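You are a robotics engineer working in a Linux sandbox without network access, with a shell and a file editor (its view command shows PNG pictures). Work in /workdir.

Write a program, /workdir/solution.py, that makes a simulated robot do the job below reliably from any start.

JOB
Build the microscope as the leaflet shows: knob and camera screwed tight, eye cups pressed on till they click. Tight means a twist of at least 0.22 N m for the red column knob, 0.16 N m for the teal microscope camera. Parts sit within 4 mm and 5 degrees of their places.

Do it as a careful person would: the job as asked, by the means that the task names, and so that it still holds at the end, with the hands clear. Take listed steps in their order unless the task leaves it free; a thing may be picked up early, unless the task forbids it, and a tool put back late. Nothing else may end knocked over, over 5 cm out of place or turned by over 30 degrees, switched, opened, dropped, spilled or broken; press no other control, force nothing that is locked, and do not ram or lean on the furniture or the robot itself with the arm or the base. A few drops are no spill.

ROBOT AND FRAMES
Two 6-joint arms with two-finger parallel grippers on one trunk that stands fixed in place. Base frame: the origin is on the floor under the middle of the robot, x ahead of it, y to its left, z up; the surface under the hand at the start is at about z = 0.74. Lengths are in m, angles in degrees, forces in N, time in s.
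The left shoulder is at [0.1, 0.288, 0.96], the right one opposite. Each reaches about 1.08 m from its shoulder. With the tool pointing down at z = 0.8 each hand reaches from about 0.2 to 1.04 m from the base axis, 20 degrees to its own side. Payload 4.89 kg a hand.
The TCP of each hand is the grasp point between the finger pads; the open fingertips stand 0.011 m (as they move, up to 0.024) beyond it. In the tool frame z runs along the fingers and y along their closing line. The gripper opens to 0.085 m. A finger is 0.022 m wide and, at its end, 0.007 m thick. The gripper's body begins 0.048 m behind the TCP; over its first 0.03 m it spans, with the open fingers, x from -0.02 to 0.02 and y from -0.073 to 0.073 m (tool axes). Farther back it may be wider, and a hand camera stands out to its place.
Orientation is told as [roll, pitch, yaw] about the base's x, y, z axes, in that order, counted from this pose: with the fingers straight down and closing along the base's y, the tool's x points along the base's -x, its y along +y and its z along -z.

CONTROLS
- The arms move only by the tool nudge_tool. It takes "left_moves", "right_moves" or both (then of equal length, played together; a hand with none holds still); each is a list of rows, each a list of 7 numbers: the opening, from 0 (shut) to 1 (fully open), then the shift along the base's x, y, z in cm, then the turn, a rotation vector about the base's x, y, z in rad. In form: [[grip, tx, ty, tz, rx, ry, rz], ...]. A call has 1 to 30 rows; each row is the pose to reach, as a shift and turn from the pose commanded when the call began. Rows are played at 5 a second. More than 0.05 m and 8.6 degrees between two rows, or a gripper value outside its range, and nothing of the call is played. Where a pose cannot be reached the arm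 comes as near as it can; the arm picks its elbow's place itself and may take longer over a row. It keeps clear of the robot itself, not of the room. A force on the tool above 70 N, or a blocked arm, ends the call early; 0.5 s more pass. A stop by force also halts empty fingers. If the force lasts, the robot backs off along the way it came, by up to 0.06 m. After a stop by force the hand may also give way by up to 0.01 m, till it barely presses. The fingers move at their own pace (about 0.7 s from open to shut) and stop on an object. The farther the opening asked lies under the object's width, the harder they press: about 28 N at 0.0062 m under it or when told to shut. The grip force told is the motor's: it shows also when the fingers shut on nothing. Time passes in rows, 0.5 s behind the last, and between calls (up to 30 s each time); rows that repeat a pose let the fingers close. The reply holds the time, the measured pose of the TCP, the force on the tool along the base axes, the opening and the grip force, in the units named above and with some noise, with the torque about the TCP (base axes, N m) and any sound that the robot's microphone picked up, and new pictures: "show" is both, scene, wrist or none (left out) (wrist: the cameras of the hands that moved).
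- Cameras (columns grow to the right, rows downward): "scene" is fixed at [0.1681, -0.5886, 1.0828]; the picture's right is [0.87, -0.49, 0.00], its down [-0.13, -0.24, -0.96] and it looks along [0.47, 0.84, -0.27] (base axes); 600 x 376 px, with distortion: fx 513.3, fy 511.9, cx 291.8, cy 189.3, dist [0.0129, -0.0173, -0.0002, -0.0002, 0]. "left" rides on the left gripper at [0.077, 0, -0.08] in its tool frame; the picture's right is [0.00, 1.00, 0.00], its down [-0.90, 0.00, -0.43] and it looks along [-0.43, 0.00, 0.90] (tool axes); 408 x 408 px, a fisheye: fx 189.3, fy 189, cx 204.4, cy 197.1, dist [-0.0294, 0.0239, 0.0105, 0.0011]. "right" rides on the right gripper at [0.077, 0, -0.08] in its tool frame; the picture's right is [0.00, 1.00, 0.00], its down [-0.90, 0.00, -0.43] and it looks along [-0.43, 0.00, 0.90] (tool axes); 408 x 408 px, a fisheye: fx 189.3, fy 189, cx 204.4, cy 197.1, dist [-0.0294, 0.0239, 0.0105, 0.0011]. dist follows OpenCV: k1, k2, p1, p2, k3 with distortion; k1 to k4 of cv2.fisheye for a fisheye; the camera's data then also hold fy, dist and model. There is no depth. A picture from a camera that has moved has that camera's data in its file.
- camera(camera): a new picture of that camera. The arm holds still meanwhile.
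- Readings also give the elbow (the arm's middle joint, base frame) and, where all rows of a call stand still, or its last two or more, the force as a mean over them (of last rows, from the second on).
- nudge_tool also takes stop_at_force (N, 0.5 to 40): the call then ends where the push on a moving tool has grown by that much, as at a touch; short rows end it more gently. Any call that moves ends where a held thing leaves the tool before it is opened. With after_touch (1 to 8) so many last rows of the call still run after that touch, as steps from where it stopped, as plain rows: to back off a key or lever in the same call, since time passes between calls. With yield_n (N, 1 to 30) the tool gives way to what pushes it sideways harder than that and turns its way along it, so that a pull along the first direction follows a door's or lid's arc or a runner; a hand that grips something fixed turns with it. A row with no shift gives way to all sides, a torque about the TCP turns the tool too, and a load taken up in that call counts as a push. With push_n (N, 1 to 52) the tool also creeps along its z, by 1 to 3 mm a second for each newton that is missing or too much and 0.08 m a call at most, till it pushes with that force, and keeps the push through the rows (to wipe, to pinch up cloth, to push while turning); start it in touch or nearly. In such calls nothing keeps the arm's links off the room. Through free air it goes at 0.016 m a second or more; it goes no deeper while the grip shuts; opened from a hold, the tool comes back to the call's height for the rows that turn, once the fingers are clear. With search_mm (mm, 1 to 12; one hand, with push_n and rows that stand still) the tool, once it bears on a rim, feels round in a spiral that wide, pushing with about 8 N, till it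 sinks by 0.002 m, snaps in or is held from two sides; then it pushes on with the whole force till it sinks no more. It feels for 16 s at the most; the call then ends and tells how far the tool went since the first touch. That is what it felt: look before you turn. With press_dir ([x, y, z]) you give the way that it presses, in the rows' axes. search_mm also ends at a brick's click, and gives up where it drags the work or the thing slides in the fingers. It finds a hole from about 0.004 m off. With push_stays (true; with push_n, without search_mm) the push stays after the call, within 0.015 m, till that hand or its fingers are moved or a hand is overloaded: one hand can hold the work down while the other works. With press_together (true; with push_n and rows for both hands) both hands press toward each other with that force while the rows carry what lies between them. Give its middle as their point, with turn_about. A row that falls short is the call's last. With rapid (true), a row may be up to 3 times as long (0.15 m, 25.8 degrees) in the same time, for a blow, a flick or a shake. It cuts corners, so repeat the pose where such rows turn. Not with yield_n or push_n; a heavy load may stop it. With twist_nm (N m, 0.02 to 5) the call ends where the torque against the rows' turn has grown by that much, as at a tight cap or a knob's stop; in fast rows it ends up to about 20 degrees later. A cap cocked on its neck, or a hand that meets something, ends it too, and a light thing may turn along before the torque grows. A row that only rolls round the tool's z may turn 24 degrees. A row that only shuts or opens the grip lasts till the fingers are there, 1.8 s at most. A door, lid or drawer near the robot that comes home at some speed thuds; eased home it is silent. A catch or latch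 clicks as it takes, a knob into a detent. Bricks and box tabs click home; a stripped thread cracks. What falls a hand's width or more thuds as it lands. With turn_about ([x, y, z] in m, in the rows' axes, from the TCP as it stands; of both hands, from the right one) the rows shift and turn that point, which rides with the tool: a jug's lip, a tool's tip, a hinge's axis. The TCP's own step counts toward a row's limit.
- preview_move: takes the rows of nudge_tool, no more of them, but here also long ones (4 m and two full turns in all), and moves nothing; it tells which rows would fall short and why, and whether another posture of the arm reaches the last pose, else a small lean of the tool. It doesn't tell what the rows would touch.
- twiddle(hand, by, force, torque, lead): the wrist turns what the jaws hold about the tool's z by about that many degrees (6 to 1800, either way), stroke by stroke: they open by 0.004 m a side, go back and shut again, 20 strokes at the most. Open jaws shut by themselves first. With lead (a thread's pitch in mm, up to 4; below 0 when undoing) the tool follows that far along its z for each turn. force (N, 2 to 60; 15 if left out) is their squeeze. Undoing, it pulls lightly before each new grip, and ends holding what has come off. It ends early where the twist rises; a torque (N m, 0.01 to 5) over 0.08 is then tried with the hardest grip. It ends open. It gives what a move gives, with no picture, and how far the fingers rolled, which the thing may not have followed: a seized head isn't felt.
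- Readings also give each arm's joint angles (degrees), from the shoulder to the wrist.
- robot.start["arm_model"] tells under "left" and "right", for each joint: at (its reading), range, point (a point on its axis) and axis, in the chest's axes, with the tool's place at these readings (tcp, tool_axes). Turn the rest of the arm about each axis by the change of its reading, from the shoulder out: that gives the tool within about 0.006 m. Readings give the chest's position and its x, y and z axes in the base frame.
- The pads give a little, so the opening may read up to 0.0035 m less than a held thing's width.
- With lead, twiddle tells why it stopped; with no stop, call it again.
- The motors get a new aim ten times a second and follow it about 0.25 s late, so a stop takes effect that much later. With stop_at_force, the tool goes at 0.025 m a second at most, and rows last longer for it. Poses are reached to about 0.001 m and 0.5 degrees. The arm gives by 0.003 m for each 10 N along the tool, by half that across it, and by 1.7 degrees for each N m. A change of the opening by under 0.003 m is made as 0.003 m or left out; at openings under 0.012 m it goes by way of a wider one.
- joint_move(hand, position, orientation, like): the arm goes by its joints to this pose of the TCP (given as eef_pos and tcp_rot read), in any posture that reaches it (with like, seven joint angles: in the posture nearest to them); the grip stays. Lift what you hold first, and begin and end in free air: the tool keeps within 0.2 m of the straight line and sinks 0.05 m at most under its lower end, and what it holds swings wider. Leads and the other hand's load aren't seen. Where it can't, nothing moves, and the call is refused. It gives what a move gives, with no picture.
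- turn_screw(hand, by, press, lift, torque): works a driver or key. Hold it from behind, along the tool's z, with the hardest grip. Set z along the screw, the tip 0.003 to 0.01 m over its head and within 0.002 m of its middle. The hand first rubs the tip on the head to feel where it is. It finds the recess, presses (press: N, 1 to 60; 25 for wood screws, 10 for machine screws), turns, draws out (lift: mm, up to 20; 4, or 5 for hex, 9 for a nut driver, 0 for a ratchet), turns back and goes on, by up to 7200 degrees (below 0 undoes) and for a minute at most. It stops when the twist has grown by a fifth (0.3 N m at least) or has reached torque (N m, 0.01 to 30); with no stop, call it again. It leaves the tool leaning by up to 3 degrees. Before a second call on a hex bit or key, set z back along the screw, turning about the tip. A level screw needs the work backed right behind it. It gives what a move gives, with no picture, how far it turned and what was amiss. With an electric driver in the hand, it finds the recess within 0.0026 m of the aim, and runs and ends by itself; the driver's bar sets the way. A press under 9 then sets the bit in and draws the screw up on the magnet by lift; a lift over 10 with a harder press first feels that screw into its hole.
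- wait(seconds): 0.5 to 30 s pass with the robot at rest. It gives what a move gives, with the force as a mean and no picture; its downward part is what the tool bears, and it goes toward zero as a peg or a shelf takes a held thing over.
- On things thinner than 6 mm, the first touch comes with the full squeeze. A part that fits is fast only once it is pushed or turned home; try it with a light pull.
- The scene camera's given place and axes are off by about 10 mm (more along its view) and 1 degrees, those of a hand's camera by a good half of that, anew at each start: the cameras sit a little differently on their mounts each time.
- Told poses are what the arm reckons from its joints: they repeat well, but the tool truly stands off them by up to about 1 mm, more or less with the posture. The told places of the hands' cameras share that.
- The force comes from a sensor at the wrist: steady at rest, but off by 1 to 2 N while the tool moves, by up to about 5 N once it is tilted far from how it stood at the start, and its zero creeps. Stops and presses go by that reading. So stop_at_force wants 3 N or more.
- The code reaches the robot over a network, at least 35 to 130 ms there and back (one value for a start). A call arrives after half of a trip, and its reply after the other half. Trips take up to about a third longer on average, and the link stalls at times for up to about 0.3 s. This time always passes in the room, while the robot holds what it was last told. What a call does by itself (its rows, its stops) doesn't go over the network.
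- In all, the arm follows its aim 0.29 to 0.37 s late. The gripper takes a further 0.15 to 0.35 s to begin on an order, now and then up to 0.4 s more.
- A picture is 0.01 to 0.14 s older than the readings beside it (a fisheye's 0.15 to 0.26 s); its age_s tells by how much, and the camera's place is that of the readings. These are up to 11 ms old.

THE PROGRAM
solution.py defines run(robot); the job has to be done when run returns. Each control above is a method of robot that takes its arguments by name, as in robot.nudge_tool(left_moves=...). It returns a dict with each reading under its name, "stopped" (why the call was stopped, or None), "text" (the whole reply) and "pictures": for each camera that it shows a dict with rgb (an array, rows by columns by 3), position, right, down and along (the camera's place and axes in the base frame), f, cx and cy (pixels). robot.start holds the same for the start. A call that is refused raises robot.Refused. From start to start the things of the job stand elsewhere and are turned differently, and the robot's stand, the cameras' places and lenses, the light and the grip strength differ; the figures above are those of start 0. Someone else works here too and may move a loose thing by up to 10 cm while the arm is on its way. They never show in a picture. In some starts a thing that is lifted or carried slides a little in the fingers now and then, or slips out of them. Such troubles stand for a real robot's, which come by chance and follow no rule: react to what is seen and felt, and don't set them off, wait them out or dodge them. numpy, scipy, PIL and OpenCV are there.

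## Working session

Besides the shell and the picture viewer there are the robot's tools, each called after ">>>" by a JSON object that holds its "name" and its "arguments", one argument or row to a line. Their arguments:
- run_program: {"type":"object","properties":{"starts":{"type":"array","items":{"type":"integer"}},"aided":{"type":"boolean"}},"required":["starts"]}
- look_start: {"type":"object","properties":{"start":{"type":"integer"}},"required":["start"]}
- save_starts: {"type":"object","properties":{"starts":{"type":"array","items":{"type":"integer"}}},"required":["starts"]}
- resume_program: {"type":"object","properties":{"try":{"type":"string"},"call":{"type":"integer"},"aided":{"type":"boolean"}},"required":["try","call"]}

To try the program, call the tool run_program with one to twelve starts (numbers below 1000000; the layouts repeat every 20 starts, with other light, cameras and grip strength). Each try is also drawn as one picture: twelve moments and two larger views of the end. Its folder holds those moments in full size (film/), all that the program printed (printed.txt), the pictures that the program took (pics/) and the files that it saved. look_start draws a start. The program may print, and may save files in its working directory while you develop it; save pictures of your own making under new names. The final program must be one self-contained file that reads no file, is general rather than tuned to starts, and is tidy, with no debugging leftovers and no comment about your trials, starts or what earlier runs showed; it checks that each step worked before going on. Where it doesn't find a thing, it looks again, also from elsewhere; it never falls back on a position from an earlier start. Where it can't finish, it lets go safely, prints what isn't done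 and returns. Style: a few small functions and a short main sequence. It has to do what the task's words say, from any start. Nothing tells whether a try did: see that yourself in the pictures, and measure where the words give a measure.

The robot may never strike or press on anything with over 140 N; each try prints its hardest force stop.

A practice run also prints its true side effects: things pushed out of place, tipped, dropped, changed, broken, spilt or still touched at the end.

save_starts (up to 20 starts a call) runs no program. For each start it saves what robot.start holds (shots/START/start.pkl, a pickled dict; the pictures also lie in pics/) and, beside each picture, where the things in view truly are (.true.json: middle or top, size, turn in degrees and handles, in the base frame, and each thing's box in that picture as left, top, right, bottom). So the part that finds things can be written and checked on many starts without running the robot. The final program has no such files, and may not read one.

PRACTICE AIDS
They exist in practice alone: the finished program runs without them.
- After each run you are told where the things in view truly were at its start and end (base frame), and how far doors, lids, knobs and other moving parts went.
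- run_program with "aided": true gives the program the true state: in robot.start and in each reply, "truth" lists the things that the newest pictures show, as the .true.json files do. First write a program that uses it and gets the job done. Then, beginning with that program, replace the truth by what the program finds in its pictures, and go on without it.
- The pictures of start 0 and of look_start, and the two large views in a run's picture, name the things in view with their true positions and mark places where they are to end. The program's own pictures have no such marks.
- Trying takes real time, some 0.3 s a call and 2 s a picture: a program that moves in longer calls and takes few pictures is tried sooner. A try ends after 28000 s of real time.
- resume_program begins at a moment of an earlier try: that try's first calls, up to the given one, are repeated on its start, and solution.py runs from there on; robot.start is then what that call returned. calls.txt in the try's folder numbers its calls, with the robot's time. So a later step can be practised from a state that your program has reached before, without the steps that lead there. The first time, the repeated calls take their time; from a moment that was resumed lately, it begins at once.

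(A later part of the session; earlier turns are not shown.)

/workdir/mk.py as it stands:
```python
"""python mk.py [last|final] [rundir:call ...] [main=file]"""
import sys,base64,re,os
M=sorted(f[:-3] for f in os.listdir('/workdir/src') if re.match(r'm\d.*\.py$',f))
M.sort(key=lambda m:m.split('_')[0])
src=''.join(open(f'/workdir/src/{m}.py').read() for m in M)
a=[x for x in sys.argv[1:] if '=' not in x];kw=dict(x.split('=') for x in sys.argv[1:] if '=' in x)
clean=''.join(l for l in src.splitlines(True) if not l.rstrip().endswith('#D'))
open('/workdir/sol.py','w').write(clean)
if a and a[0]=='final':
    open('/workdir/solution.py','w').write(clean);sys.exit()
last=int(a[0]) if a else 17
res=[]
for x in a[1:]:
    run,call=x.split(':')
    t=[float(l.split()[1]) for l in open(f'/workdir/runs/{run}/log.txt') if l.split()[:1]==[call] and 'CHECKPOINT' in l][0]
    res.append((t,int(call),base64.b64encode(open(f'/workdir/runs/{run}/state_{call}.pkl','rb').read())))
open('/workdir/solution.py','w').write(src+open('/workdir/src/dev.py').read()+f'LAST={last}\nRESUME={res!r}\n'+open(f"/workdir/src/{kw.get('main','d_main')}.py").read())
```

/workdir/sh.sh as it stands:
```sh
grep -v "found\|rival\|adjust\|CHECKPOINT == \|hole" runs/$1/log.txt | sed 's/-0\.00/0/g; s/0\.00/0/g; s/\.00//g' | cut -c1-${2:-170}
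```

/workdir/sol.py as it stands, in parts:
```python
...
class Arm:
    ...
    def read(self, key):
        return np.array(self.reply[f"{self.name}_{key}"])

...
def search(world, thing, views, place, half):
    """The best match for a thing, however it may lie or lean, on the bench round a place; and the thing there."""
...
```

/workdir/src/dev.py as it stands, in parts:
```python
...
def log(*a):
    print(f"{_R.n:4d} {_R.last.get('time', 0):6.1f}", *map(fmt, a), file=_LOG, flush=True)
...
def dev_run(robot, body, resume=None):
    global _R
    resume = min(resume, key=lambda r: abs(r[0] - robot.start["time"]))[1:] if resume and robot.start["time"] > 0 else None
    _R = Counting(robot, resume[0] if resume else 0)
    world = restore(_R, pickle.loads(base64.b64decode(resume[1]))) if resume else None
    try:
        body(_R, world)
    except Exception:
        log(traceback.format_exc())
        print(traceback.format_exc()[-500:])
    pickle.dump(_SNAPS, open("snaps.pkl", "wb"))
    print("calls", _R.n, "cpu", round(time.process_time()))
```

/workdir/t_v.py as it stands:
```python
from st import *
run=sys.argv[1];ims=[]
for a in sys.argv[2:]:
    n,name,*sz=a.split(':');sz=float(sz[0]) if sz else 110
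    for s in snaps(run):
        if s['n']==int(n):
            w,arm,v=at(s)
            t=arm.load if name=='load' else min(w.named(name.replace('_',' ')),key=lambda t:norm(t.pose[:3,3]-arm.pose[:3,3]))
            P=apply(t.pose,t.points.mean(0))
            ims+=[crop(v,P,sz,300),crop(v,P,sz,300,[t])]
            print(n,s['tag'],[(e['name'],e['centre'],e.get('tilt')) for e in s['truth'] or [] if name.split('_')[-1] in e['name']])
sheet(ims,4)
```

```bash
cd /workdir && export OMP_NUM_THREADS=1 OPENBLAS_NUM_THREADS=1; sed -i 's|"cpu", round(time.process_time()))|"cpu", round(time.process_time()), "MB", __import__("resource").getrusage(0).ru_maxrss // 1024)|' src/dev.py; cat smoke.py; python mk.py 17; python -m pyflakes sol.py 2>&1 | head; timeout 500 python smoke.py 19 2>&1 | tail -12
```

```text
"""offline smoke test of solution.py with a kinematic robot and no vision"""
import sys,os,pickle,numpy as np,importlib.util
D=f'/tmp/smoke{sys.argv[1]}'
sys.path.insert(0,'/workdir');os.makedirs(D,exist_ok=True);os.chdir(D)
import fake
spec=importlib.util.spec_from_file_location('S','/workdir/solution.py');S=importlib.util.module_from_spec(spec);spec.loader.exec_module(S)
n=int(sys.argv[1]);W=pickle.load(open('/workdir/worlds.pkl','rb'))[n];T=W['things'];ARMS=[];rng=np.random.default_rng(0);P=float(sys.argv[2]) if len(sys.argv)>2 else 0
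init=S.Arm.__init__
def __init__(self,*a):init(self,*a);ARMS.append(self)
S.Arm.__init__=__init__
class F(fake.Fake):
    def wait(s,**k):return dict(s.st,text='')
    def nudge_tool(s,**k):
        r=super().nudge_tool(**k);stop=None
        for h,a in zip(('left','right'),ARMS):
            if k.get(h+'_moves'):
                o=k[h+'_moves'][-1][0]*.085;s.st[h+'_gripper_width']=o if o>.0059 and abs(o-.0315)>1e-5 or not a.grasp else a.grasp.width/1000
                if a.load and rng.random()<P/4:s.st[h+'_gripper_width']=0
        if k.get('twist_nm') and rng.random()<.3:stop='torque'
        return dict(s.st,text='snap',time=s.t,stopped=stop)
S.locate=lambda *a,**k:S.Match(.8 if rng.random()>P else .1,50)
S.calibrate=lambda *a,**k:0
S.adjust=lambda *a,**k:S.Match(.8,50)
used=[]
S.find_bench=lambda v:W['bench']
def find(self,name,others,rest=S.SAME):
    if rest is not S.SAME:return .1,rest
    for i,(k,Q) in enumerate(T):
        if k==name and not any(o.name==k and (np.linalg.norm(o.pose[:3,3]-Q[:3,3])<5 or o.pose[2,3]>745 and i==[j for j,t in enumerate(T) if t[0]==k][0]) for o in others):return .8,Q
    used.append(-1);return .8,W['bench']@S.shift(30,-590+70*len(used))
def guesses(self,probes,*a):
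    yield .5,dict(T)['leaflet' if 'white' in probes else 'power supply']
S.Chart.find=find;S.Chart.guesses=guesses
F.Refused=type('Refused',(Exception,),{})
S.run(F(n))
python3.13: No module named pyflakes
Traceback (most recent call last):
  File "/workdir/solution.py", line 1638, in dev_run
    body(_R, world)
    ~~~~^^^^^^^^^^^
  File "/workdir/solution.py", line 1652, in body
    build(world, step)
    ~~~~~^^^^^^^^^^^^^
  File "/workdir/solution.py", line 1550, in build
    raise Defeat(f"the {step.part} could not be fitted")
S.Defeat: the heat pad could not be fitted

calls 272 cpu 84 MB 180
```

>>> {"name": "run_program", "arguments": {
  "starts": [219,202,216,217,200,201,203,206]
}}

```text
start 219: the program ran to its end; ended at 1536 s after 595 calls; force stops 0; side effects: none; picture: runs/018_start219/film.png
truly, at the start (base frame, m): microscope base middle [0.766, 0.245, 0.84], turned -94.0 degrees; white heat pad middle [1.034, -0.012, 0.744], turned -75.0 degrees; blue board holder middle [0.578, 0.39, 0.746], turned 116.0 degrees; beige jaw middle [0.631, 0.547, 0.752], turned 36.0 degrees; beige jaw middle [0.623, 0.279, 0.752], turned -8.0 degrees; long spacer middle [0.54, 0.224, 0.76], turned -45.0 degrees; ring light middle [0.81, 0.55, 0.754], turned -21.0 degrees; focus arm middle [0.737, 0.393, 0.765], turned -89.0 degrees; short spacer middle [0.639, -0.102, 0.751], turned -83.0 degrees; zoom body middle [0.69, 0.059, 0.782], turned -111.0 degrees; binocular head middle [0.811, -0.058, 0.77], turned 85.0 degrees; eyepiece middle [0.825, -0.169, 0.764], turned 61.0 degrees; eyepiece middle [0.695, -0.1, 0.764], turned 63.0 degrees; camera adapter middle [0.603, 0.215, 0.761], turned -18.0 degrees; red column knob middle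 [0.608, 0.134, 0.748], turned -7.0 degrees; rubber eye cup middle [0.833, 0.045, 0.747], turned 47.0 degrees
truly, at the end (base frame, m): microscope base middle [0.766, 0.245, 0.84], turned -94.0 degrees; white heat pad middle [0.731, 0.247, 0.762], turned -94.0 degrees; blue board holder middle [0.731, 0.246, 0.772], turned -93.0 degrees; beige jaw middle [0.732, 0.274, 0.778], turned 87.0 degrees; beige jaw middle [0.729, 0.218, 0.778], turned -93.0 degrees; long spacer middle [0.841, 0.24, 0.808], turned -94.0 degrees; ring light middle [0.778, 0.244, 0.842], turned -94.0 degrees; focus arm middle [0.781, 0.244, 0.881], turned -94.0 degrees; short spacer middle [0.841, 0.239, 0.917], turned -94.0 degrees; zoom body middle [0.732, 0.247, 0.883], turned -94.0 degrees; binocular head middle [0.726, 0.248, 0.945], turned -94.0 degrees; eyepiece middle [0.698, 0.281, 0.972], turned 97.0 degrees; eyepiece middle [0.693, 0.22, 0.972], turned 102.0 degrees; camera adapter middle [0.75, 0.246, 0.969], turned 97.0 degrees; red column knob middle [0.841, 0.24, 0.936], turned -71.0 degrees; rubber eye cup middle [0.685, 0.282, 0.994], turned -21.0 degrees
eyepiece: something is not as it was
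calls 595 cpu 170 MB 302

start 202: the program ran to its end; ended at 1034 s after 449 calls; force stops 0; side effects: none; picture: runs/018_start202/film.png
truly, at the start (base frame, m): microscope base middle [0.719, 0.249, 0.84], turned -95.0 degrees; white heat pad middle [0.859, 0.079, 0.744], turned 35.0 degrees; blue board holder middle [0.624, 0.533, 0.746], turned 49.0 degrees; beige jaw middle [0.723, 0.561, 0.752], turned -178.0 degrees; beige jaw middle [0.617, 0.638, 0.752], turned -178.0 degrees; long spacer middle [0.578, 0.406, 0.76], turned 53.0 degrees; ring light middle [0.844, 0.564, 0.754], turned 179.0 degrees; focus arm middle [0.738, 0.408, 0.765], turned -87.0 degrees; short spacer middle [0.589, 0.112, 0.751], turned -134.0 degrees; zoom body middle [0.582, 0.024, 0.782], turned 173.0 degrees; binocular head middle [0.947, -0.124, 0.77], turned 41.0 degrees; eyepiece middle [0.683, -0.045, 0.764], turned -142.0 degrees; eyepiece middle [0.557, -0.121, 0.764], turned -119.0 degrees; camera adapter middle [0.761, 0.047, 0.761], turned 1.0 degrees; red column knob middle [0.83, -0.148, 0.748], turned -158.0 degrees; rubber eye cup middle [0.542, 0.18, 0.747], turned 119.0 degrees
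truly, at the end (base frame, m): microscope base middle [0.719, 0.249, 0.84], turned -95.0 degrees; white heat pad middle [0.684, 0.252, 0.762], turned 85.0 degrees; blue board holder middle [0.683, 0.252, 0.772], turned 85.0 degrees; beige jaw middle [0.681, 0.223, 0.778], turned 85.0 degrees; beige jaw middle [0.685, 0.28, 0.778], turned 85.0 degrees; long spacer middle [0.793, 0.242, 0.808], turned -5.0 degrees; ring light middle [0.731, 0.248, 0.842], turned -95.0 degrees; focus arm middle [0.734, 0.248, 0.881], turned -95.0 degrees; short spacer middle [0.794, 0.242, 0.917], turned 175.0 degrees; zoom body middle [0.684, 0.252, 0.883], turned -95.0 degrees; binocular head middle [0.678, 0.252, 0.945], turned -95.0 degrees; eyepiece middle [0.645, 0.223, 0.972], turned -115.0 degrees; eyepiece middle [0.651, 0.285, 0.972], turned -95.0 degrees; red column knob middle [0.793, 0.242, 0.936], turned 155.0 degrees; rubber eye cup middle [0.633, 0.225, 0.993], turned 125.0 degrees; rubber eye cup middle [0.638, 0.286, 0.993], turned -137.0 degrees
calls 449 cpu 89 MB 308

start 216: the program ran to its end; ended at 931 s after 406 calls; force stops 0; side effects: none; picture: runs/018_start216/film.png
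truly, at the start (base frame, m): microscope base middle [0.757, 0.297, 0.84], turned -95.0 degrees; white heat pad middle [0.922, 0.1, 0.744], turned -93.0 degrees; blue board holder middle [0.647, 0.473, 0.746], turned -22.0 degrees; beige jaw middle [0.741, 0.666, 0.752], turned -54.0 degrees; beige jaw middle [0.615, 0.613, 0.752], turned -92.0 degrees; long spacer middle [0.936, 0.286, 0.76], turned -95.0 degrees; ring light middle [0.778, 0.592, 0.754], turned -87.0 degrees; focus arm middle [0.83, 0.46, 0.765], turned -101.0 degrees; short spacer middle [0.799, -0.07, 0.751], turned -21.0 degrees; zoom body middle [0.761, 0.133, 0.782], turned 124.0 degrees; binocular head middle [0.913, -0.064, 0.77], turned -155.0 degrees; eyepiece middle [0.858, 0.081, 0.764], turned 32.0 degrees; eyepiece middle [0.63, 0.055, 0.764], turned -20.0 degrees; camera adapter middle [0.643, 0.148, 0.761], turned 72.0 degrees; red column knob middle [0.58, 0.112, 0.748], turned 161.0 degrees; rubber eye cup middle [0.556, -0.023, 0.747], turned -126.0 degrees
truly, at the end (base frame, m): microscope base middle [0.757, 0.297, 0.84], turned -95.0 degrees; white heat pad middle [0.723, 0.3, 0.762], turned -95.0 degrees; blue board holder middle [0.723, 0.3, 0.772], turned 86.0 degrees; beige jaw middle [0.724, 0.328, 0.778], turned 85.0 degrees; beige jaw middle [0.72, 0.272, 0.778], turned -95.0 degrees; long spacer middle [0.832, 0.291, 0.808], turned -5.0 degrees; ring light middle [0.769, 0.296, 0.842], turned -95.0 degrees; focus arm middle [0.773, 0.296, 0.881], turned -95.0 degrees; short spacer middle [0.833, 0.291, 0.917], turned -5.0 degrees; zoom body middle [0.723, 0.3, 0.883], turned -95.0 degrees; binocular head middle [0.717, 0.3, 0.945], turned -95.0 degrees; eyepiece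 middle [0.684, 0.272, 0.972], turned 46.0 degrees; eyepiece middle [0.69, 0.334, 0.972], turned 5.0 degrees; red column knob middle [0.832, 0.291, 0.936], turned 106.0 degrees; rubber eye cup middle [0.672, 0.273, 0.993], turned -102.0 degrees; rubber eye cup middle [0.677, 0.335, 0.993], turned -171.0 degrees
focus arm: the focus arm slipped out of the hand
calls 406 cpu 75 MB 308

start 217: the program ran to its end; ended at 967 s after 429 calls; force stops 0; side effects: none; picture: runs/018_start217/film.png
truly, at the start (base frame, m): microscope base middle [0.729, 0.251, 0.84], turned -93.0 degrees; white heat pad middle [0.875, 0.051, 0.744], turned -66.0 degrees; blue board holder middle [0.612, 0.621, 0.746], turned 174.0 degrees; beige jaw middle [0.854, 0.599, 0.752], turned -90.0 degrees; beige jaw middle [0.582, 0.487, 0.752], turned 134.0 degrees; long spacer middle [0.546, 0.182, 0.76], turned -111.0 degrees; ring light middle [0.767, 0.524, 0.754], turned -89.0 degrees; focus arm middle [0.785, 0.426, 0.765], turned -91.0 degrees; short spacer middle [0.663, 0.097, 0.751], turned -27.0 degrees; zoom body middle [0.552, 0.331, 0.782], turned -146.0 degrees; binocular head middle [0.942, -0.115, 0.77], turned 80.0 degrees; eyepiece middle [0.71, -0.126, 0.764], turned -68.0 degrees; eyepiece middle [0.756, 0.014, 0.764], turned 28.0 degrees; camera adapter middle [0.897, 0.199, 0.761], turned -167.0 degrees; red column knob middle [0.731, 0.112, 0.748], turned 35.0 degrees; rubber eye cup middle [0.842, -0.095, 0.747], turned -27.0 degrees
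truly, at the end (base frame, m): microscope base middle [0.729, 0.251, 0.84], turned -93.0 degrees; white heat pad middle [0.694, 0.253, 0.762], turned 87.0 degrees; blue board holder middle [0.694, 0.253, 0.772], turned 87.0 degrees; beige jaw middle [0.695, 0.281, 0.778], turned -93.0 degrees; beige jaw middle [0.692, 0.225, 0.778], turned 87.0 degrees; long spacer middle [0.804, 0.247, 0.808], turned -93.0 degrees; ring light middle [0.741, 0.251, 0.842], turned -93.0 degrees; focus arm middle [0.744, 0.25, 0.881], turned -93.0 degrees; short spacer middle [0.804, 0.247, 0.917], turned -3.0 degrees; zoom body middle [0.695, 0.253, 0.883], turned -93.0 degrees; binocular head middle [0.688, 0.253, 0.945], turned -93.0 degrees; eyepiece middle [0.657, 0.223, 0.972], turned -46.0 degrees; eyepiece middle [0.66, 0.285, 0.972], turned 46.0 degrees; red column knob middle [0.804, 0.247, 0.936], turned -47.0 degrees; rubber eye cup middle [0.647, 0.286, 0.994], turned -19.0 degrees; rubber eye cup middle [0.644, 0.224, 0.994], turned 69.0 degrees
long spacer: the hand did not get hold of the long spacer
calls 429 cpu 82 MB 307

start 200: the program ran to its end; ended at 1226 s after 520 calls; force stops 0; side effects: none; picture: runs/018_start200/film.png
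truly, at the start (base frame, m): microscope base middle [0.675, 0.243, 0.84], turned -90.0 degrees; white heat pad middle [0.78, 0.056, 0.744], turned -96.0 degrees; blue board holder middle [0.551, 0.409, 0.746], turned -31.0 degrees; beige jaw middle [0.742, 0.645, 0.752], turned 121.0 degrees; beige jaw middle [0.542, 0.535, 0.752], turned -46.0 degrees; long spacer middle [0.668, -0.056, 0.76], turned -36.0 degrees; ring light middle [0.717, 0.558, 0.754], turned -84.0 degrees; focus arm middle [0.727, 0.409, 0.765], turned -73.0 degrees; short spacer middle [0.598, 0.11, 0.751], turned 127.0 degrees; zoom body middle [0.688, 0.044, 0.782], turned -125.0 degrees; binocular head middle [0.859, -0.09, 0.77], turned 105.0 degrees; eyepiece middle [0.83, 0.282, 0.764], turned 171.0 degrees; eyepiece middle [0.758, -0.045, 0.764], turned 26.0 degrees; camera adapter middle [0.506, -0.09, 0.761], turned 7.0 degrees; red column knob middle [0.528, 0.032, 0.748], turned -89.0 degrees; rubber eye cup middle [0.6, -0.168, 0.747], turned 172.0 degrees
truly, at the end (base frame, m): microscope base middle [0.675, 0.242, 0.84], turned -90.0 degrees; white heat pad middle [0.64, 0.242, 0.762], turned 90.0 degrees; blue board holder middle [0.64, 0.243, 0.772], turned -90.0 degrees; beige jaw middle [0.64, 0.271, 0.778], turned 90.0 degrees; beige jaw middle [0.64, 0.215, 0.778], turned -90.0 degrees; long spacer middle [0.75, 0.243, 0.808], turned -90.0 degrees; ring light middle [0.687, 0.242, 0.842], turned -90.0 degrees; focus arm middle [0.69, 0.242, 0.881], turned -90.0 degrees; short spacer middle [0.75, 0.242, 0.917], turned -180.0 degrees; zoom body middle [0.641, 0.242, 0.883], turned 90.0 degrees; binocular head middle [0.634, 0.243, 0.945], turned -90.0 degrees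; eyepiece middle [0.604, 0.273, 0.972], turned -171.0 degrees; eyepiece middle [0.604, 0.211, 0.972], turned 46.0 degrees; red column knob middle [0.75, 0.242, 0.936], turned -103.0 degrees; rubber eye cup middle [0.591, 0.273, 0.993], turned -136.0 degrees; rubber eye cup middle [0.592, 0.211, 0.993], turned 26.0 degrees
An eye cup was pressed on, but not heard to click.
eye cup: the eye cup does not sit right
An eye cup was pressed on, but not heard to click.
eye cup: the eye cup does not sit right
calls 520 cpu 91 MB 302

start 201: the program ran to its end; ended at 932 s after 402 calls; force stops 0; side effects: none; picture: runs/018_start201/film.png
truly, at the start (base frame, m): microscope base middle [0.653, 0.303, 0.84], turned -85.0 degrees; white heat pad middle [0.76, 0.15, 0.744], turned -164.0 degrees; blue board holder middle [0.502, 0.549, 0.746], turned -159.0 degrees; beige jaw middle [0.469, 0.654, 0.752], turned -5.0 degrees; beige jaw middle [0.497, 0.394, 0.752], turned -90.0 degrees; long spacer middle [0.482, 0.331, 0.76], turned 155.0 degrees; ring light middle [0.652, 0.626, 0.754], turned 7.0 degrees; focus arm middle [0.695, 0.48, 0.765], turned -88.0 degrees; short spacer middle [0.49, -0.063, 0.751], turned 22.0 degrees; zoom body middle [0.629, 0.132, 0.782], turned -117.0 degrees; binocular head middle [0.704, 0.006, 0.77], turned -33.0 degrees; eyepiece middle [0.781, -0.113, 0.764], turned -41.0 degrees; eyepiece middle [0.669, -0.129, 0.764], turned -107.0 degrees; camera adapter middle [0.54, 0.164, 0.761], turned 47.0 degrees; red column knob middle [0.543, 0.061, 0.748], turned -75.0 degrees; rubber eye cup middle [0.589, -0.123, 0.747], turned -129.0 degrees
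truly, at the end (base frame, m): microscope base middle [0.653, 0.303, 0.84], turned -85.0 degrees; white heat pad middle [0.619, 0.301, 0.762], turned 95.0 degrees; blue board holder middle [0.618, 0.3, 0.772], turned 95.0 degrees; beige jaw middle [0.621, 0.272, 0.778], turned -85.0 degrees; ring light middle [0.665, 0.304, 0.842], turned -85.0 degrees; focus arm middle [0.668, 0.304, 0.881], turned -85.0 degrees; short spacer middle [0.728, 0.309, 0.917], turned 95.0 degrees; zoom body middle [0.619, 0.3, 0.883], turned 95.0 degrees; binocular head middle [0.613, 0.299, 0.945], turned -85.0 degrees; eyepiece middle [0.58, 0.328, 0.972], turned 27.0 degrees; eyepiece middle [0.585, 0.266, 0.972], turned -112.0 degrees; red column knob middle [0.728, 0.309, 0.936], turned 82.0 degrees; rubber eye cup middle [0.567, 0.326, 0.994], turned -95.0 degrees; rubber eye cup middle [0.573, 0.265, 0.994], turned -153.0 degrees; teal microscope camera middle [0.637, 0.301, 1.005], turned 94.0 degrees
calls 402 cpu 63 MB 307

start 203: the program ran to its end; ended at 1083 s after 463 calls; force stops 0; side effects: none; picture: runs/018_start203/film.png
truly, at the start (base frame, m): microscope base middle [0.647, 0.293, 0.84], turned -85.0 degrees; white heat pad middle [0.609, 0.113, 0.744], turned 4.0 degrees; blue board holder middle [0.464, 0.219, 0.746], turned 96.0 degrees; beige jaw middle [0.577, 0.507, 0.752], turned 107.0 degrees; beige jaw middle [0.505, 0.573, 0.752], turned -154.0 degrees; long spacer middle [0.479, 0.066, 0.76], turned 12.0 degrees; ring light middle [0.669, 0.614, 0.754], turned -69.0 degrees; focus arm middle [0.731, 0.473, 0.765], turned -85.0 degrees; short spacer middle [0.565, -0.07, 0.751], turned -142.0 degrees; zoom body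 middle [0.471, 0.421, 0.782], turned 14.0 degrees; binocular head middle [0.881, -0.058, 0.77], turned -179.0 degrees; eyepiece middle [0.757, 0.124, 0.764], turned -159.0 degrees; eyepiece middle [0.759, -0.021, 0.764], turned -67.0 degrees; camera adapter middle [0.797, 0.037, 0.761], turned 131.0 degrees; red column knob middle [0.537, -0.143, 0.748], turned -97.0 degrees; rubber eye cup middle [0.461, -0.068, 0.747], turned 85.0 degrees
truly, at the end (base frame, m): microscope base middle [0.647, 0.293, 0.84], turned -85.0 degrees; white heat pad middle [0.612, 0.291, 0.762], turned -85.0 degrees; blue board holder middle [0.612, 0.291, 0.772], turned 94.0 degrees; beige jaw middle [0.614, 0.263, 0.778], turned 94.0 degrees; beige jaw middle [0.61, 0.318, 0.778], turned 94.0 degrees; long spacer middle [0.722, 0.3, 0.808], turned 5.0 degrees; ring light middle [0.659, 0.295, 0.842], turned -85.0 degrees; focus arm middle [0.662, 0.294, 0.881], turned -85.0 degrees; short spacer middle [0.722, 0.299, 0.917], turned -85.0 degrees; zoom body middle [0.613, 0.29, 0.883], turned -85.0 degrees; binocular head middle [0.607, 0.289, 0.945], turned -85.0 degrees; eyepiece middle [0.579, 0.256, 0.971], turned -154.0 degrees; eyepiece middle [0.574, 0.317, 0.971], turned -36.0 degrees; camera adapter middle [0.631, 0.291, 0.969], turned 139.0 degrees; red column knob middle [0.722, 0.3, 0.936], turned 87.0 degrees; rubber eye cup middle [0.561, 0.316, 0.993], turned 131.0 degrees
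knob: the knob slipped out of the hand
zoom body: the zoom body slipped out of the hand
calls 463 cpu 89 MB 308

start 206: the program ran to its end; ended at 1008 s after 442 calls; force stops 0; side effects: none; picture: runs/018_start206/film.png
truly, at the start (base frame, m): microscope base middle [0.708, 0.337, 0.84], turned -92.0 degrees; white heat pad middle [0.81, 0.126, 0.744], turned -86.0 degrees; blue board holder middle [0.609, 0.626, 0.746], turned -164.0 degrees; beige jaw middle [0.566, 0.728, 0.752], turned -95.0 degrees; beige jaw middle [0.497, 0.591, 0.752], turned -166.0 degrees; long spacer middle [0.729, 0.145, 0.76], turned -94.0 degrees; ring light middle [0.808, 0.677, 0.754], turned -177.0 degrees; focus arm middle [0.676, 0.511, 0.765], turned 99.0 degrees; short spacer middle [0.672, 0.038, 0.751], turned -89.0 degrees; zoom body middle [0.535, 0.41, 0.782], turned -80.0 degrees; binocular head middle [0.847, -0.017, 0.77], turned -76.0 degrees; eyepiece middle [0.646, 0.102, 0.764], turned 10.0 degrees; eyepiece middle [0.553, 0.1, 0.764], turned 58.0 degrees; camera adapter middle [0.497, 0.139, 0.761], turned 146.0 degrees; red column knob middle [0.732, 0.054, 0.748], turned 98.0 degrees; rubber eye cup middle [0.561, -0.084, 0.747], turned -101.0 degrees
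truly, at the end (base frame, m): microscope base middle [0.708, 0.337, 0.84], turned -92.0 degrees; white heat pad middle [0.673, 0.338, 0.762], turned 88.0 degrees; blue board holder middle [0.673, 0.338, 0.772], turned -92.0 degrees; beige jaw middle [0.674, 0.366, 0.778], turned -92.0 degrees; beige jaw middle [0.672, 0.31, 0.778], turned 88.0 degrees; ring light middle [0.72, 0.337, 0.842], turned -92.0 degrees; focus arm middle [0.723, 0.337, 0.881], turned -93.0 degrees; short spacer middle [0.783, 0.334, 0.917], turned -3.0 degrees; zoom body middle [0.673, 0.34, 0.883], turned -93.0 degrees; binocular head middle [0.667, 0.341, 0.945], turned -93.0 degrees; eyepiece middle [0.636, 0.311, 0.972], turned 41.0 degrees; eyepiece middle [0.639, 0.373, 0.972], turned 87.0 degrees; red column knob middle [0.783, 0.334, 0.936], turned 39.0 degrees; rubber eye cup middle [0.623, 0.312, 0.994], turned -65.0 degrees; rubber eye cup middle [0.626, 0.374, 0.994], turned -52.0 degrees; teal microscope camera middle [0.692, 0.34, 1.005], turned 88.0 degrees
focus arm: the hand did not get hold of the focus arm
calls 442 cpu 78 MB 307
```

```bash
cd /workdir; sh sh.sh 018_start200 175 | sed -n '/==== eye cup/,/==== adapter/p'; for r in 217 206; do echo == $r; sh sh.sh 018_start$r 170 | grep -B4 -A4 TROUBLE; done
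```

```text
 293  709.5 CHECKPOINT ==== eye cup
 293  709.5 plan 0.04 left eye cup [0 0 27.36 0 0 0] 33.80  0 30.22
 295  714.8 before grasp 0.74 [0.43 -0.01 0 0 0 0]
 298  721.4 gripped None 32 [1] [0 0.70 0.70 -0.14 0 -0.01] [-0.51 -0.13 -0.24 -0.17 0.15 0.41]
 301  726.6 hold 0.56 76.06 [-1 0.23] loose 0.74 100.59 [-3.19 0.28 3.49 -0.13 -1.54 0] 32 SLID
 301  726.6 stack 0.56 [-1.39 -0.25 0.82 -0.26 -0.07 -0.46]
 301  726.6 host 0.52 [-1.23 -0.11 0.82 -0.26 -0.07 -0.46]
 304  732.7 lower -1 at [0 -0.38 -0.26 -0.13 0.03 -0.04] [0.20 0.80 0.20 -0.03 -0.16 -0.02] 
 305  734.2 HEARD heard: thud [-10.55 343.74 217.57 -28.29 5.60 -6.28]
 309  742.9 press 20 [0.59 -0.04 -13.52] [-0.10 -0.40 -1.20 0.04 -0.13 0.01]
 311  747.5 press 28 [-0.27 0.14 -13.88] [-0.40 -0.30 -1.30 0.03 -0.16 0]
 313  752.0 press 35 [0.57 0.05 -14.10] [-0.10 -0.30 -1.30 0.02 -0.11 0]
 315  755.0 NO SNAP
 316  755.0 on seat 1 0.34 [-0.11 -0.15 6.02 0.02 -0.12 0]
 325  774.7 on seat 5 0.20 [-0.49 -0.30 7.15 0.34 -0.51 0]
 325  774.7 TROUBLE the eye cup does not sit right
 325  774.7 CHECKPOINT ==== eye cup
 334  797.0 on seat 4 0.17 [0.25 -0.35 -3.57 0.42 0.48 0]
 343  820.5 again eye cup [0.38 0.15] [514.93 161.37 740] 0 [-79.39 -49.76 -247.71 -4.08 29.97 14.78]
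 352  843.5 again eye cup [0.41 0.14] [514.87 161.40 740] 0 [-79.46 -49.73 -247.71 -4.09 29.97 14.79]
 352  843.5 plan 0.04 left eye cup [0 0 27.36 0 0 0] 33.80  0 30.22
 354  852.5 before grasp 0.78 [0.23 0.02 0 0 0 0]
 357  859.3 gripped None 32 [1.20] [-0.60 0.50 1.30 -0.09 -0.08 0] [0.20 0.42 -0.24 0 0 -0.39]
 360  864.5 hold 0.53 73.20 [-0.86 -0.03] loose 0.74 103.29 [-3.04 -0.23 3.98 -0.03 -2.14 0] 32 SLID
 360  864.5 stack 0.53 [-0.69 -0.26 0.43 0.10 0.03 0.17]
 360  864.5 host 0.50 [-0.67 -0.13 0.43 0.10 0.03 0.17]
 363  870.8 lower -1 at [-0.22 -0.59 -0.15 0.05 0.25 -0.08] [-2 0.60 0.50 -0.03 -0.18 -0.03] 
 364  872.4 HEARD heard: thud [-10.82 346.68 220.21 -27.33 5.96 -5.01]
 368  881.2 press 20 [0.03 0.31 -13.84] [-0.10 -0.30 -1.10 0.02 -0.11 0.01]
 370  885.7 press 28 [-0.25 -0.17 -13.72] [-0.20 0 -1.40 -0.02 -0.15 -0.01]
 372  890.3 press 35 [0.35 -0.22 -13.36] [-0.10 -0.30 -1.30 0.03 -0.13 0]
 374  893.2 NO SNAP
 375  893.2 on seat 1 0.30 [0.30 0.20 5.99 -0.29 0.82 0]
 384  913.0 on seat 5 0.20 [-0.77 -0.17 6.44 0.07 -0.35 0]
 384  913.0 TROUBLE the eye cup does not sit right
 384  913.0 CHECKPOINT ==== eye cup
 393  935.2 on seat 4 0.21 [-0.33 -0.79 -3.97 0.48 0.34 0]
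 402  958.9 again eye cup [0.29 0.17] [501.25 70.20 740] 0 [-92.28 -140.91 -247.74 -4.34 29.76 14.57]
 411  981.3 again eye cup [0.31 0.13] [501.44 70 740] 0 [-92.08 -141.11 -247.74 -4.34 29.76 14.58]
 411  981.3 plan 0.05 left eye cup [0 0 27.36 0 0 0] 33.80  0 30.22
 413  989.8 before grasp 0.72 [0.40 0.06 0 0 0 0]
 416  996.6 gripped None 32 [1.20] [-0.30 1.10 1.80 -0.14 -0.08 0] [-0.46 0.16 -0.54 0.03 0.45 -0.39]
 419 1002.0 hold 0.52 70.82 [-0.28 -0.32] loose 0.65 88.71 [-3.21 0.06 4.10 -0.12 -2.01 0] 32 
 419 1002.0 stack 0.51 [0.44 -0.30 -0.20 0.01 0 0.02]
 419 1002.0 host 0.32 [0.36 -0.36 -0.20 0.01 0 0.02]
 422 1008.3 lower -1 at [0.36 -0.25 -0.38 -0.07 -0.18 -0.02] [-1 0 -0.20 -0.01 -0.22 0] 
 427 1018.2 press 20 [0.76 -0.40 -2.97] [-2.80 2.10 3.20 0.12 -0.13 0.04]
 429 1020.0 on seat 1 0.58 [0.34 -1.12 -0.34 0.73 0.55 0]
 429 1020.0 released 0.54 [0.49 -1.18 0 0.06 0.04 0]
 429 1020.0 CHECKPOINT ==== eye cup
 429 1020.0 plan 0.04 left eye cup [0 0 27.36 0 0 0] 33.80  0 30.28
 431 1025.8 before grasp 0.74 [0.39 0.49 0 0 0 0]
 434 1032.7 gripped None 32 [1.50] [0.10 1 0.80 -0.15 -0.04 0.01] [0.46 0.12 -0.34 0 -0.14 0.20]
 437 1040.1 hold 0.63 91.64 [-0.25 -0.41] loose 0.66 96 [-0.84 -0.32 1.01 0.16 -1.50 0] 33.20 
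 437 1040.1 stack 0.50 [0.21 0.41 -0.12 -0.01 0 -0.02]
 437 1040.1 host 0.29 [0.10 0.52 -0.12 -0.01 0 -0.02]
 440 1046.7 lower -1 at [-0.14 -0.42 0.10 -0.19 -0.12 -0.26] [-1.80 -0.80 0.90 0.06 -0.23 0.04] 
 445 1056.7 press 20 [1.08 0.60 -2.53] [-2.20 0.60 0.80 0.01 -0.24 0]
 447 1058.4 on seat 1 0.66 [0.25 -0.35 0.21 -0.05 0.05 0]
 447 1058.4 released 0.66 [0.36 -0.39 0.01 0 0.01 0]
 447 1058.4 CHECKPOINT ==== adapter
== 217
 102  247.4 CHECKPOINT ==== long spacer
 102  247.4 plan 4.93 left long spacer [-11.01 0 44.79 0 -40 0] 36  0 0
 104  253.1 before grasp 0.80 [0.10 -0.22 0 0 0 0.08]
 107  260.1 gripped None 0 [25.60] [-0.40 -1.40 -0.30 0.12 -0.04 0.14] [-0.09 0.02 -0.11 0 0 -0.19]
 109  263.7 TROUBLE the hand did not get hold of the long spacer
 109  263.7 CHECKPOINT ==== long spacer
 118  283.2 again long spacer [0.52 0.31 0.14] [574.43 115.30 740] 0 [28.11 -66.49 0 0 0 86.48]
 118  283.2 plan 4.93 left long spacer [-11.01 0 44.79 0 -40 0] 36  0 0
 120  289.3 before grasp 0.84 [0.38 0.13 0 0 0 0.30]
== 206
 146  341.6 CHECKPOINT ==== focus arm
 146  341.6 plan 1.25 left focus arm [0 56 48.08 0 0 90] 44  0 0
 148  349.6 before grasp 0.79 [-0.22 -0.16 0 0 0 -0.09]
 151  356.9 gripped None 0 [18.50] [0.10 0.50 0.60 -0.13 0.01 0.02] [-0.41 -0.39 0.18 0.08 0.11 0]
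 153  360.6 TROUBLE the hand did not get hold of the focus arm
 153  360.6 CHECKPOINT ==== focus arm
 162  383.5 again focus arm [0.57 0.23 0.11 0.09 0.07] [739.49 505.16 740] 0 [63.43 -6.20 0 0 0 1.05]
 162  383.5 plan 2.75 left focus arm [0 56 48.08 0 0 -90] 44 FERRY 0 0
 164  396.2 before grasp 0.69 [0.19 -0.08 0 0 0 -0.15]
```

View /workdir/runs/018_start200/film.png

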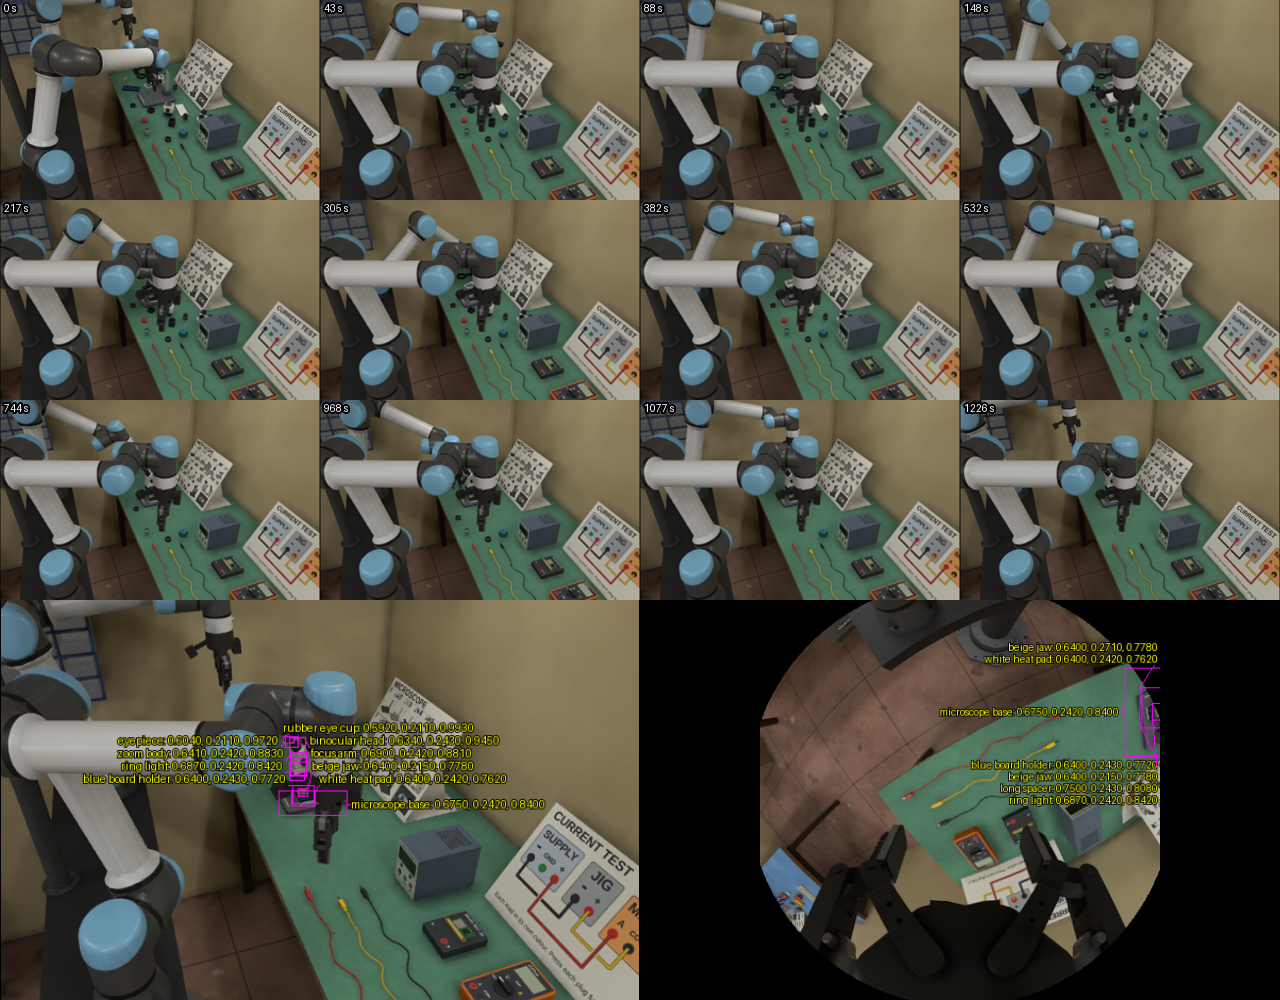

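```bash
cd /workdir && export OMP_NUM_THREADS=1 OPENBLAS_NUM_THREADS=1; cat > t_hold.py <<'E'
import sys,re,glob
for run in sorted(sum([glob.glob(f'runs/{p}*') for p in sys.argv[2:]],[])):
    L=open(run+'/log.txt').read().splitlines();part=''
    for i,l in enumerate(L):
        if '====' in l:part=l.split('==== ')[1]
        if ' hold ' in l and 'loose' in l:
            f=l.replace('[',' ').replace(']',' ').split();k=f.index('loose');r=float(f[k+2])/max(float(f[4]),1)
            if r>float(sys.argv[1]):
                low=[m for m in L[i:i+8] if ' lower' in m and (' -3 ' in m or ' -1 ' in m or 'lowered' in m)]
                print(run[5:],f[0],part,f'r={r:.2f}',f[3],f[k+1],f[5:7],' '.join(f[k+3:k+10]),'->',re.search(r'\[[^]]*\]',low[0]).group(0)[:18] if low else '')
E
python t_hold.py 1.17 016 018; python t_v.py 018_start200 301:load:70 360:load:70 419:load:70 437:load:70
```

```text
016_start102 111 jaw r=1.21 0.71 0.87 ['0.34', '-0.27'] -1.10 -0.09 0.22 0.48 0.15 -0.22 16.00 -> [0.43 -0.18 -0.19 
016_start102 141 ring light r=3.57 0.23 0.83 ['0.48', '0.68'] -0.22 0.75 3.72 0.13 2.93 0.17 28.00 -> [0.46 -0.12 0.85 0
016_start102 217 knob r=1.48 0.51 0.82 ['-0.64', '-0.28'] 1.17 0.11 -2.08 0.07 -0.46 -0.00 34.00 -> [-0.19 0.47 13.88 
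016_start104 171 knob r=1.28 0.67 0.90 ['-0.10', '0.42'] 0.15 0.43 -1.55 -0.21 2.82 0.01 33.70 -> [-0.36 0.11 7.80 0
016_start104 378 camera r=1.17 0.72 0.82 ['0.14', '0.34'] 1.61 0.09 -0.60 -0.02 -1.52 0.02 38.10 -> [0.08 0.62 3.95 -0
016_start105 125 ring light r=1.95 0.42 0.82 ['0.09', '0.07'] 0.32 0.25 -1.22 -0.12 -0.07 0.11 28.00 -> [-0.06 0.38 1.21 0
016_start105 279 head r=1.31 0.41 0.54 ['0.04', '0.26'] 0.25 0.15 -0.81 0.41 -0.20 0.16 56.00 -> [0.69 -0.08 1.08 -
016_start114 59 heat pad r=1.75 0.55 0.98 ['1.12', '-0.68'] 0.43 0.11 2.88 -0.12 -0.17 -0.16 49.90 -> [0.23 -0.12 0.72 -
016_start114 329 eyepiece r=1.35 0.50 0.66 ['1.78', '0.18'] -0.37 0.23 2.75 -0.06 1.05 0.00 29.50 -> [0.86 -0.24 1.22 0
016_start115 58 board holder r=2.27 0.37 0.86 ['1.33', '-0.71'] 0.30 0.12 3.89 0.14 -0.06 0.09 50.10 -> [-0.08 -0.05 0.11 
016_start115 133 ring light r=1.19 0.65 0.76 ['-0.46', '-0.01'] -0.12 0.12 -0.52 -0.04 0.15 -0.02 27.90 -> [-0.42 0.68 -0.61 
016_start115 180 short spacer r=1.32 0.60 0.77 ['0.74', '-0.01'] -0.07 -0.11 0.93 -0.03 -0.68 0.11 36.00 -> [0.74 0.12 -0.43 0
016_start116 58 board holder r=2.68 0.32 0.88 ['0.51', '-0.85'] 0.07 0.31 4.49 0.04 -0.26 -0.19 50.10 -> [0.22 -0.19 -0.19 
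016_start116 141 focus arm r=3.03 0.25 0.81 ['0.82', '0.15'] 1.47 0.54 0.62 0.19 -4.30 -0.05 43.90 -> [-0.23 0.04 0.19 -
016_start116 259 head r=1.60 0.40 0.62 ['0.55', '0.67'] 0.46 0.66 0.10 0.18 -2.13 -0.51 30.00 -> [0.16 -0.16 0.89 -
016_start116 288 eyepiece r=1.36 0.37 0.50 ['0.48', '-0.10'] -1.15 0.24 1.03 0.07 2.88 -0.58 29.30 -> [0.06 0.31 0.84 0.
016_start117 55 board holder r=1.54 0.58 0.89 ['0.04', '0.25'] -0.66 1.10 1.39 0.15 2.91 -0.03 39.20 -> [0.05 -0.13 0.43 0
016_start117 93 jaw r=1.22 0.60 0.74 ['-0.17', '-0.40'] 2.56 -0.42 -3.35 0.23 -2.03 -0.08 40.00 -> [0.31 -0.17 0.00 0
016_start117 107 long spacer r=1.35 0.70 0.94 ['-0.30', '0.82'] -2.91 1.10 2.32 0.22 6.95 -0.36 36.00 -> [-0.05 -0.14 126.8
016_start117 180 knob r=1.18 0.59 0.66 ['0.17', '0.35'] 0.04 0.48 -1.03 -0.20 2.63 0.01 33.60 -> [-1.02 -0.41 7.90 
016_start117 294 head r=1.60 0.47 0.73 ['0.06', '-0.25'] 0.03 1.69 0.49 0.15 -0.73 0.21 56.00 -> [0.22 0.33 -0.48 -
016_start117 410 eye cup r=1.52 0.57 0.81 ['-0.39', '0.32'] -2.66 -0.27 3.58 -0.12 -1.26 0.04 32.00 -> [-0.01 -0.02 -0.66
018_start200 84 jaw r=1.19 0.83 0.87 ['-0.09', '0.04'] -1.19 0.11 -0.52 -0.02 3.55 -0.09 40.00 -> [-0.40 0.26 0.11 0
018_start200 98 long spacer r=1.44 0.64 0.89 ['-0.92', '0.23'] -1.03 -0.38 -2.64 -0.00 5.50 -0.10 36.00 -> [-0.31 -0.43 142.9
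018_start200 301 eye cup r=1.32 0.56 0.74 ['-1.00', '0.23'] -3.19 0.28 3.49 -0.13 -1.54 -0.00 32.00 -> [-0.00 -0.38 -0.26
018_start200 360 eye cup r=1.41 0.53 0.74 ['-0.86', '-0.03'] -3.04 -0.23 3.98 -0.03 -2.14 0.00 32.00 -> [-0.22 -0.59 -0.15
018_start200 419 eye cup r=1.25 0.52 0.65 ['-0.28', '-0.32'] -3.21 0.06 4.10 -0.12 -2.01 -0.00 32.00 -> [0.36 -0.25 -0.38 
018_start201 43 heat pad r=1.25 0.75 0.94 ['0.82', '0.77'] 1.07 0.93 -0.98 -0.07 -0.13 0.05 50.20 -> [0.44 -0.21 -0.09 
018_start201 57 board holder r=1.32 0.70 0.92 ['-0.71', '0.31'] 0.29 0.36 -1.12 -0.12 0.07 0.02 50.20 -> [-0.16 0.37 1.12 0
018_start201 94 jaw r=1.30 0.68 0.76 ['-0.76', '0.53'] 0.24 0.38 -1.63 0.07 0.74 0.47 16.00 -> [-0.10 0.28 0.06 -
018_start201 124 ring light r=1.28 0.58 0.74 ['-0.69', '-0.01'] -0.07 0.28 -0.95 0.20 0.23 0.05 28.10 -> [-0.14 0.53 -0.41 
018_start201 169 knob r=1.32 0.51 0.69 ['-0.23', '0.48'] 0.58 0.59 -1.91 -0.20 2.72 0.01 33.40 -> [0.57 -0.37 14.27 
018_start201 259 head r=1.23 0.49 0.61 ['0.06', '0.70'] 0.42 1.01 -0.67 -0.04 0.05 -0.26 55.90 -> [0.29 0.12 0.39 -0
018_start201 273 eyepiece r=1.19 0.57 0.70 ['-0.48', '-0.20'] 1.45 -0.12 -2.59 0.00 -0.59 -0.00 29.60 -> [0.39 0.40 0.82 0.
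018_start201 287 eyepiece r=1.21 0.48 0.58 ['-0.43', '0.95'] -0.17 1.08 -1.38 0.33 2.81 -0.13 30.00 -> [0.63 0.55 1.40 0.
018_start201 351 camera r=1.28 0.61 0.76 ['0.37', '0.70'] 1.45 0.57 -0.27 -0.21 -1.52 0.08 38.00 -> [-0.61 0.07 4.15 0
018_start202 71 jaw r=1.20 0.64 0.77 ['0.35', '0.64'] -0.54 0.66 -1.25 0.03 0.69 -0.23 16.10 -> [0.16 -0.15 -0.31 
018_start202 170 short spacer r=1.18 0.58 0.68 ['0.24', '0.05'] -0.41 0.34 0.90 0.08 -0.76 0.05 36.10 -> [-0.18 -0.18 19.60
018_start202 306 eyepiece r=1.24 0.50 0.62 ['-0.51', '-0.07'] -0.94 0.01 0.38 -0.57 1.48 0.01 29.90 -> [0.40 -0.47 0.15 -
018_start203 57 board holder r=1.20 0.76 0.91 ['-0.55', '0.34'] -0.07 0.33 -0.48 -0.29 0.09 0.07 50.00 -> [0.48 -0.23 0.00 -
018_start203 185 knob r=1.99 0.07 0.12 ['-0.66', '-0.03'] -0.11 0.11 6.56 -0.02 -1.53 -0.03 33.60 -> [0.06 0.05 -5.45 -
018_start203 207 knob r=1.17 0.55 0.66 ['-0.06', '0.16'] 0.30 0.19 -1.73 -0.13 2.23 0.00 33.60 -> [-0.32 -0.16 7.50 
018_start203 292 zoom body r=1.20 0.69 0.83 ['-0.15', '0.37'] -0.22 0.35 -0.26 0.21 -0.74 0.05 72.10 -> [0.00 0.24 -0.23 -
018_start203 362 eye cup r=1.20 0.70 0.79 ['-0.52', '0.27'] -2.33 0.38 2.82 -0.17 -0.67 -0.01 31.80 -> [0.11 -0.59 0.16 -
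018_start206 125 ring light r=1.20 0.66 0.79 ['0.18', '0.11'] 0.17 -0.04 -0.68 -0.51 0.03 -0.24 28.10 -> [0.14 -0.09 -0.07 
018_start206 183 focus arm r=1.89 0.45 0.87 ['-0.29', '0.78'] 0.46 0.57 -0.11 0.06 -2.12 -0.14 44.00 -> [-0.59 0.71 0.41 0
018_start206 391 camera r=1.21 0.67 0.83 ['-0.59', '0.47'] 0.17 0.43 -0.03 -0.17 -1.50 -0.20 38.10 -> [-0.52 -0.01 4.46 
018_start216 44 heat pad r=1.18 0.76 0.90 ['0.55', '0.48'] 0.59 0.35 -0.91 -0.37 -0.06 -0.22 50.00 -> [0.28 -0.56 -0.01 
018_start216 86 jaw r=1.56 0.42 0.65 ['-0.18', '0.66'] -0.72 0.19 2.85 -0.06 -1.93 -0.05 40.00 -> [0.01 0.22 -0.82 0
018_start216 116 ring light r=1.30 0.54 0.70 ['-0.00', '-0.02'] 0.19 0.29 -0.69 0.21 0.19 -0.02 28.10 -> [0.45 0.59 0.12 0.
018_start216 263 head r=2.40 0.25 0.57 ['-0.59', '0.38'] 1.89 0.67 -0.80 -0.02 -4.84 -0.68 30.00 -> [-0.21 0.46 1.12 0
018_start217 44 heat pad r=1.20 0.71 0.85 ['-0.27', '0.04'] -0.11 -0.09 -0.56 -0.16 0.06 -0.50 50.00 -> [0.35 0.06 -0.40 -
018_start217 58 board holder r=1.54 0.54 0.82 ['0.42', '1.02'] -0.10 1.44 0.82 0.10 2.91 0.02 39.20 -> [0.24 0.40 0.51 0.
018_start217 126 long spacer r=2.10 0.39 0.82 ['0.01', '0.16'] 1.28 -0.05 3.41 -0.05 1.81 0.43 36.00 -> [0.64 -0.26 0.37 -
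018_start217 346 eye cup r=1.37 0.48 0.66 ['-0.18', '-0.02'] -1.48 0.17 2.48 -0.23 -1.81 0.02 33.60 -> [0.14 -0.22 0.40 -
018_start219 210 heat pad r=1.85 0.46 0.86 ['-0.07', '-0.36'] 0.14 0.37 -1.80 -0.31 -0.00 0.00 50.00 -> [-0.14 0.70 1.50 0
018_start219 239 jaw r=1.23 0.62 0.73 ['-0.68', '-0.04'] -0.15 0.09 -2.18 0.27 1.46 -0.08 16.00 -> [0.09 -0.36 -0.17 
018_start219 416 head r=1.25 0.46 0.56 ['0.01', '0.33'] 0.26 0.52 -0.63 -0.06 0.07 -0.27 56.10 -> [0.37 0.08 -0.35 -
018_start219 475 eyepiece r=2.60 0.14 0.35 ['0.59', '-0.69'] 2.28 -0.50 2.05 0.36 1.69 -0.09 30.40 -> [-0.68 0.92 22.86 
018_start219 550 camera r=1.51 0.44 0.64 ['1.19', '0.70'] -2.14 0.08 5.13 0.04 3.25 -0.07 38.00 -> [-0.11 -0.40 4.79 
301 hover []
360 hover []
419 hover []
437 hover []
```

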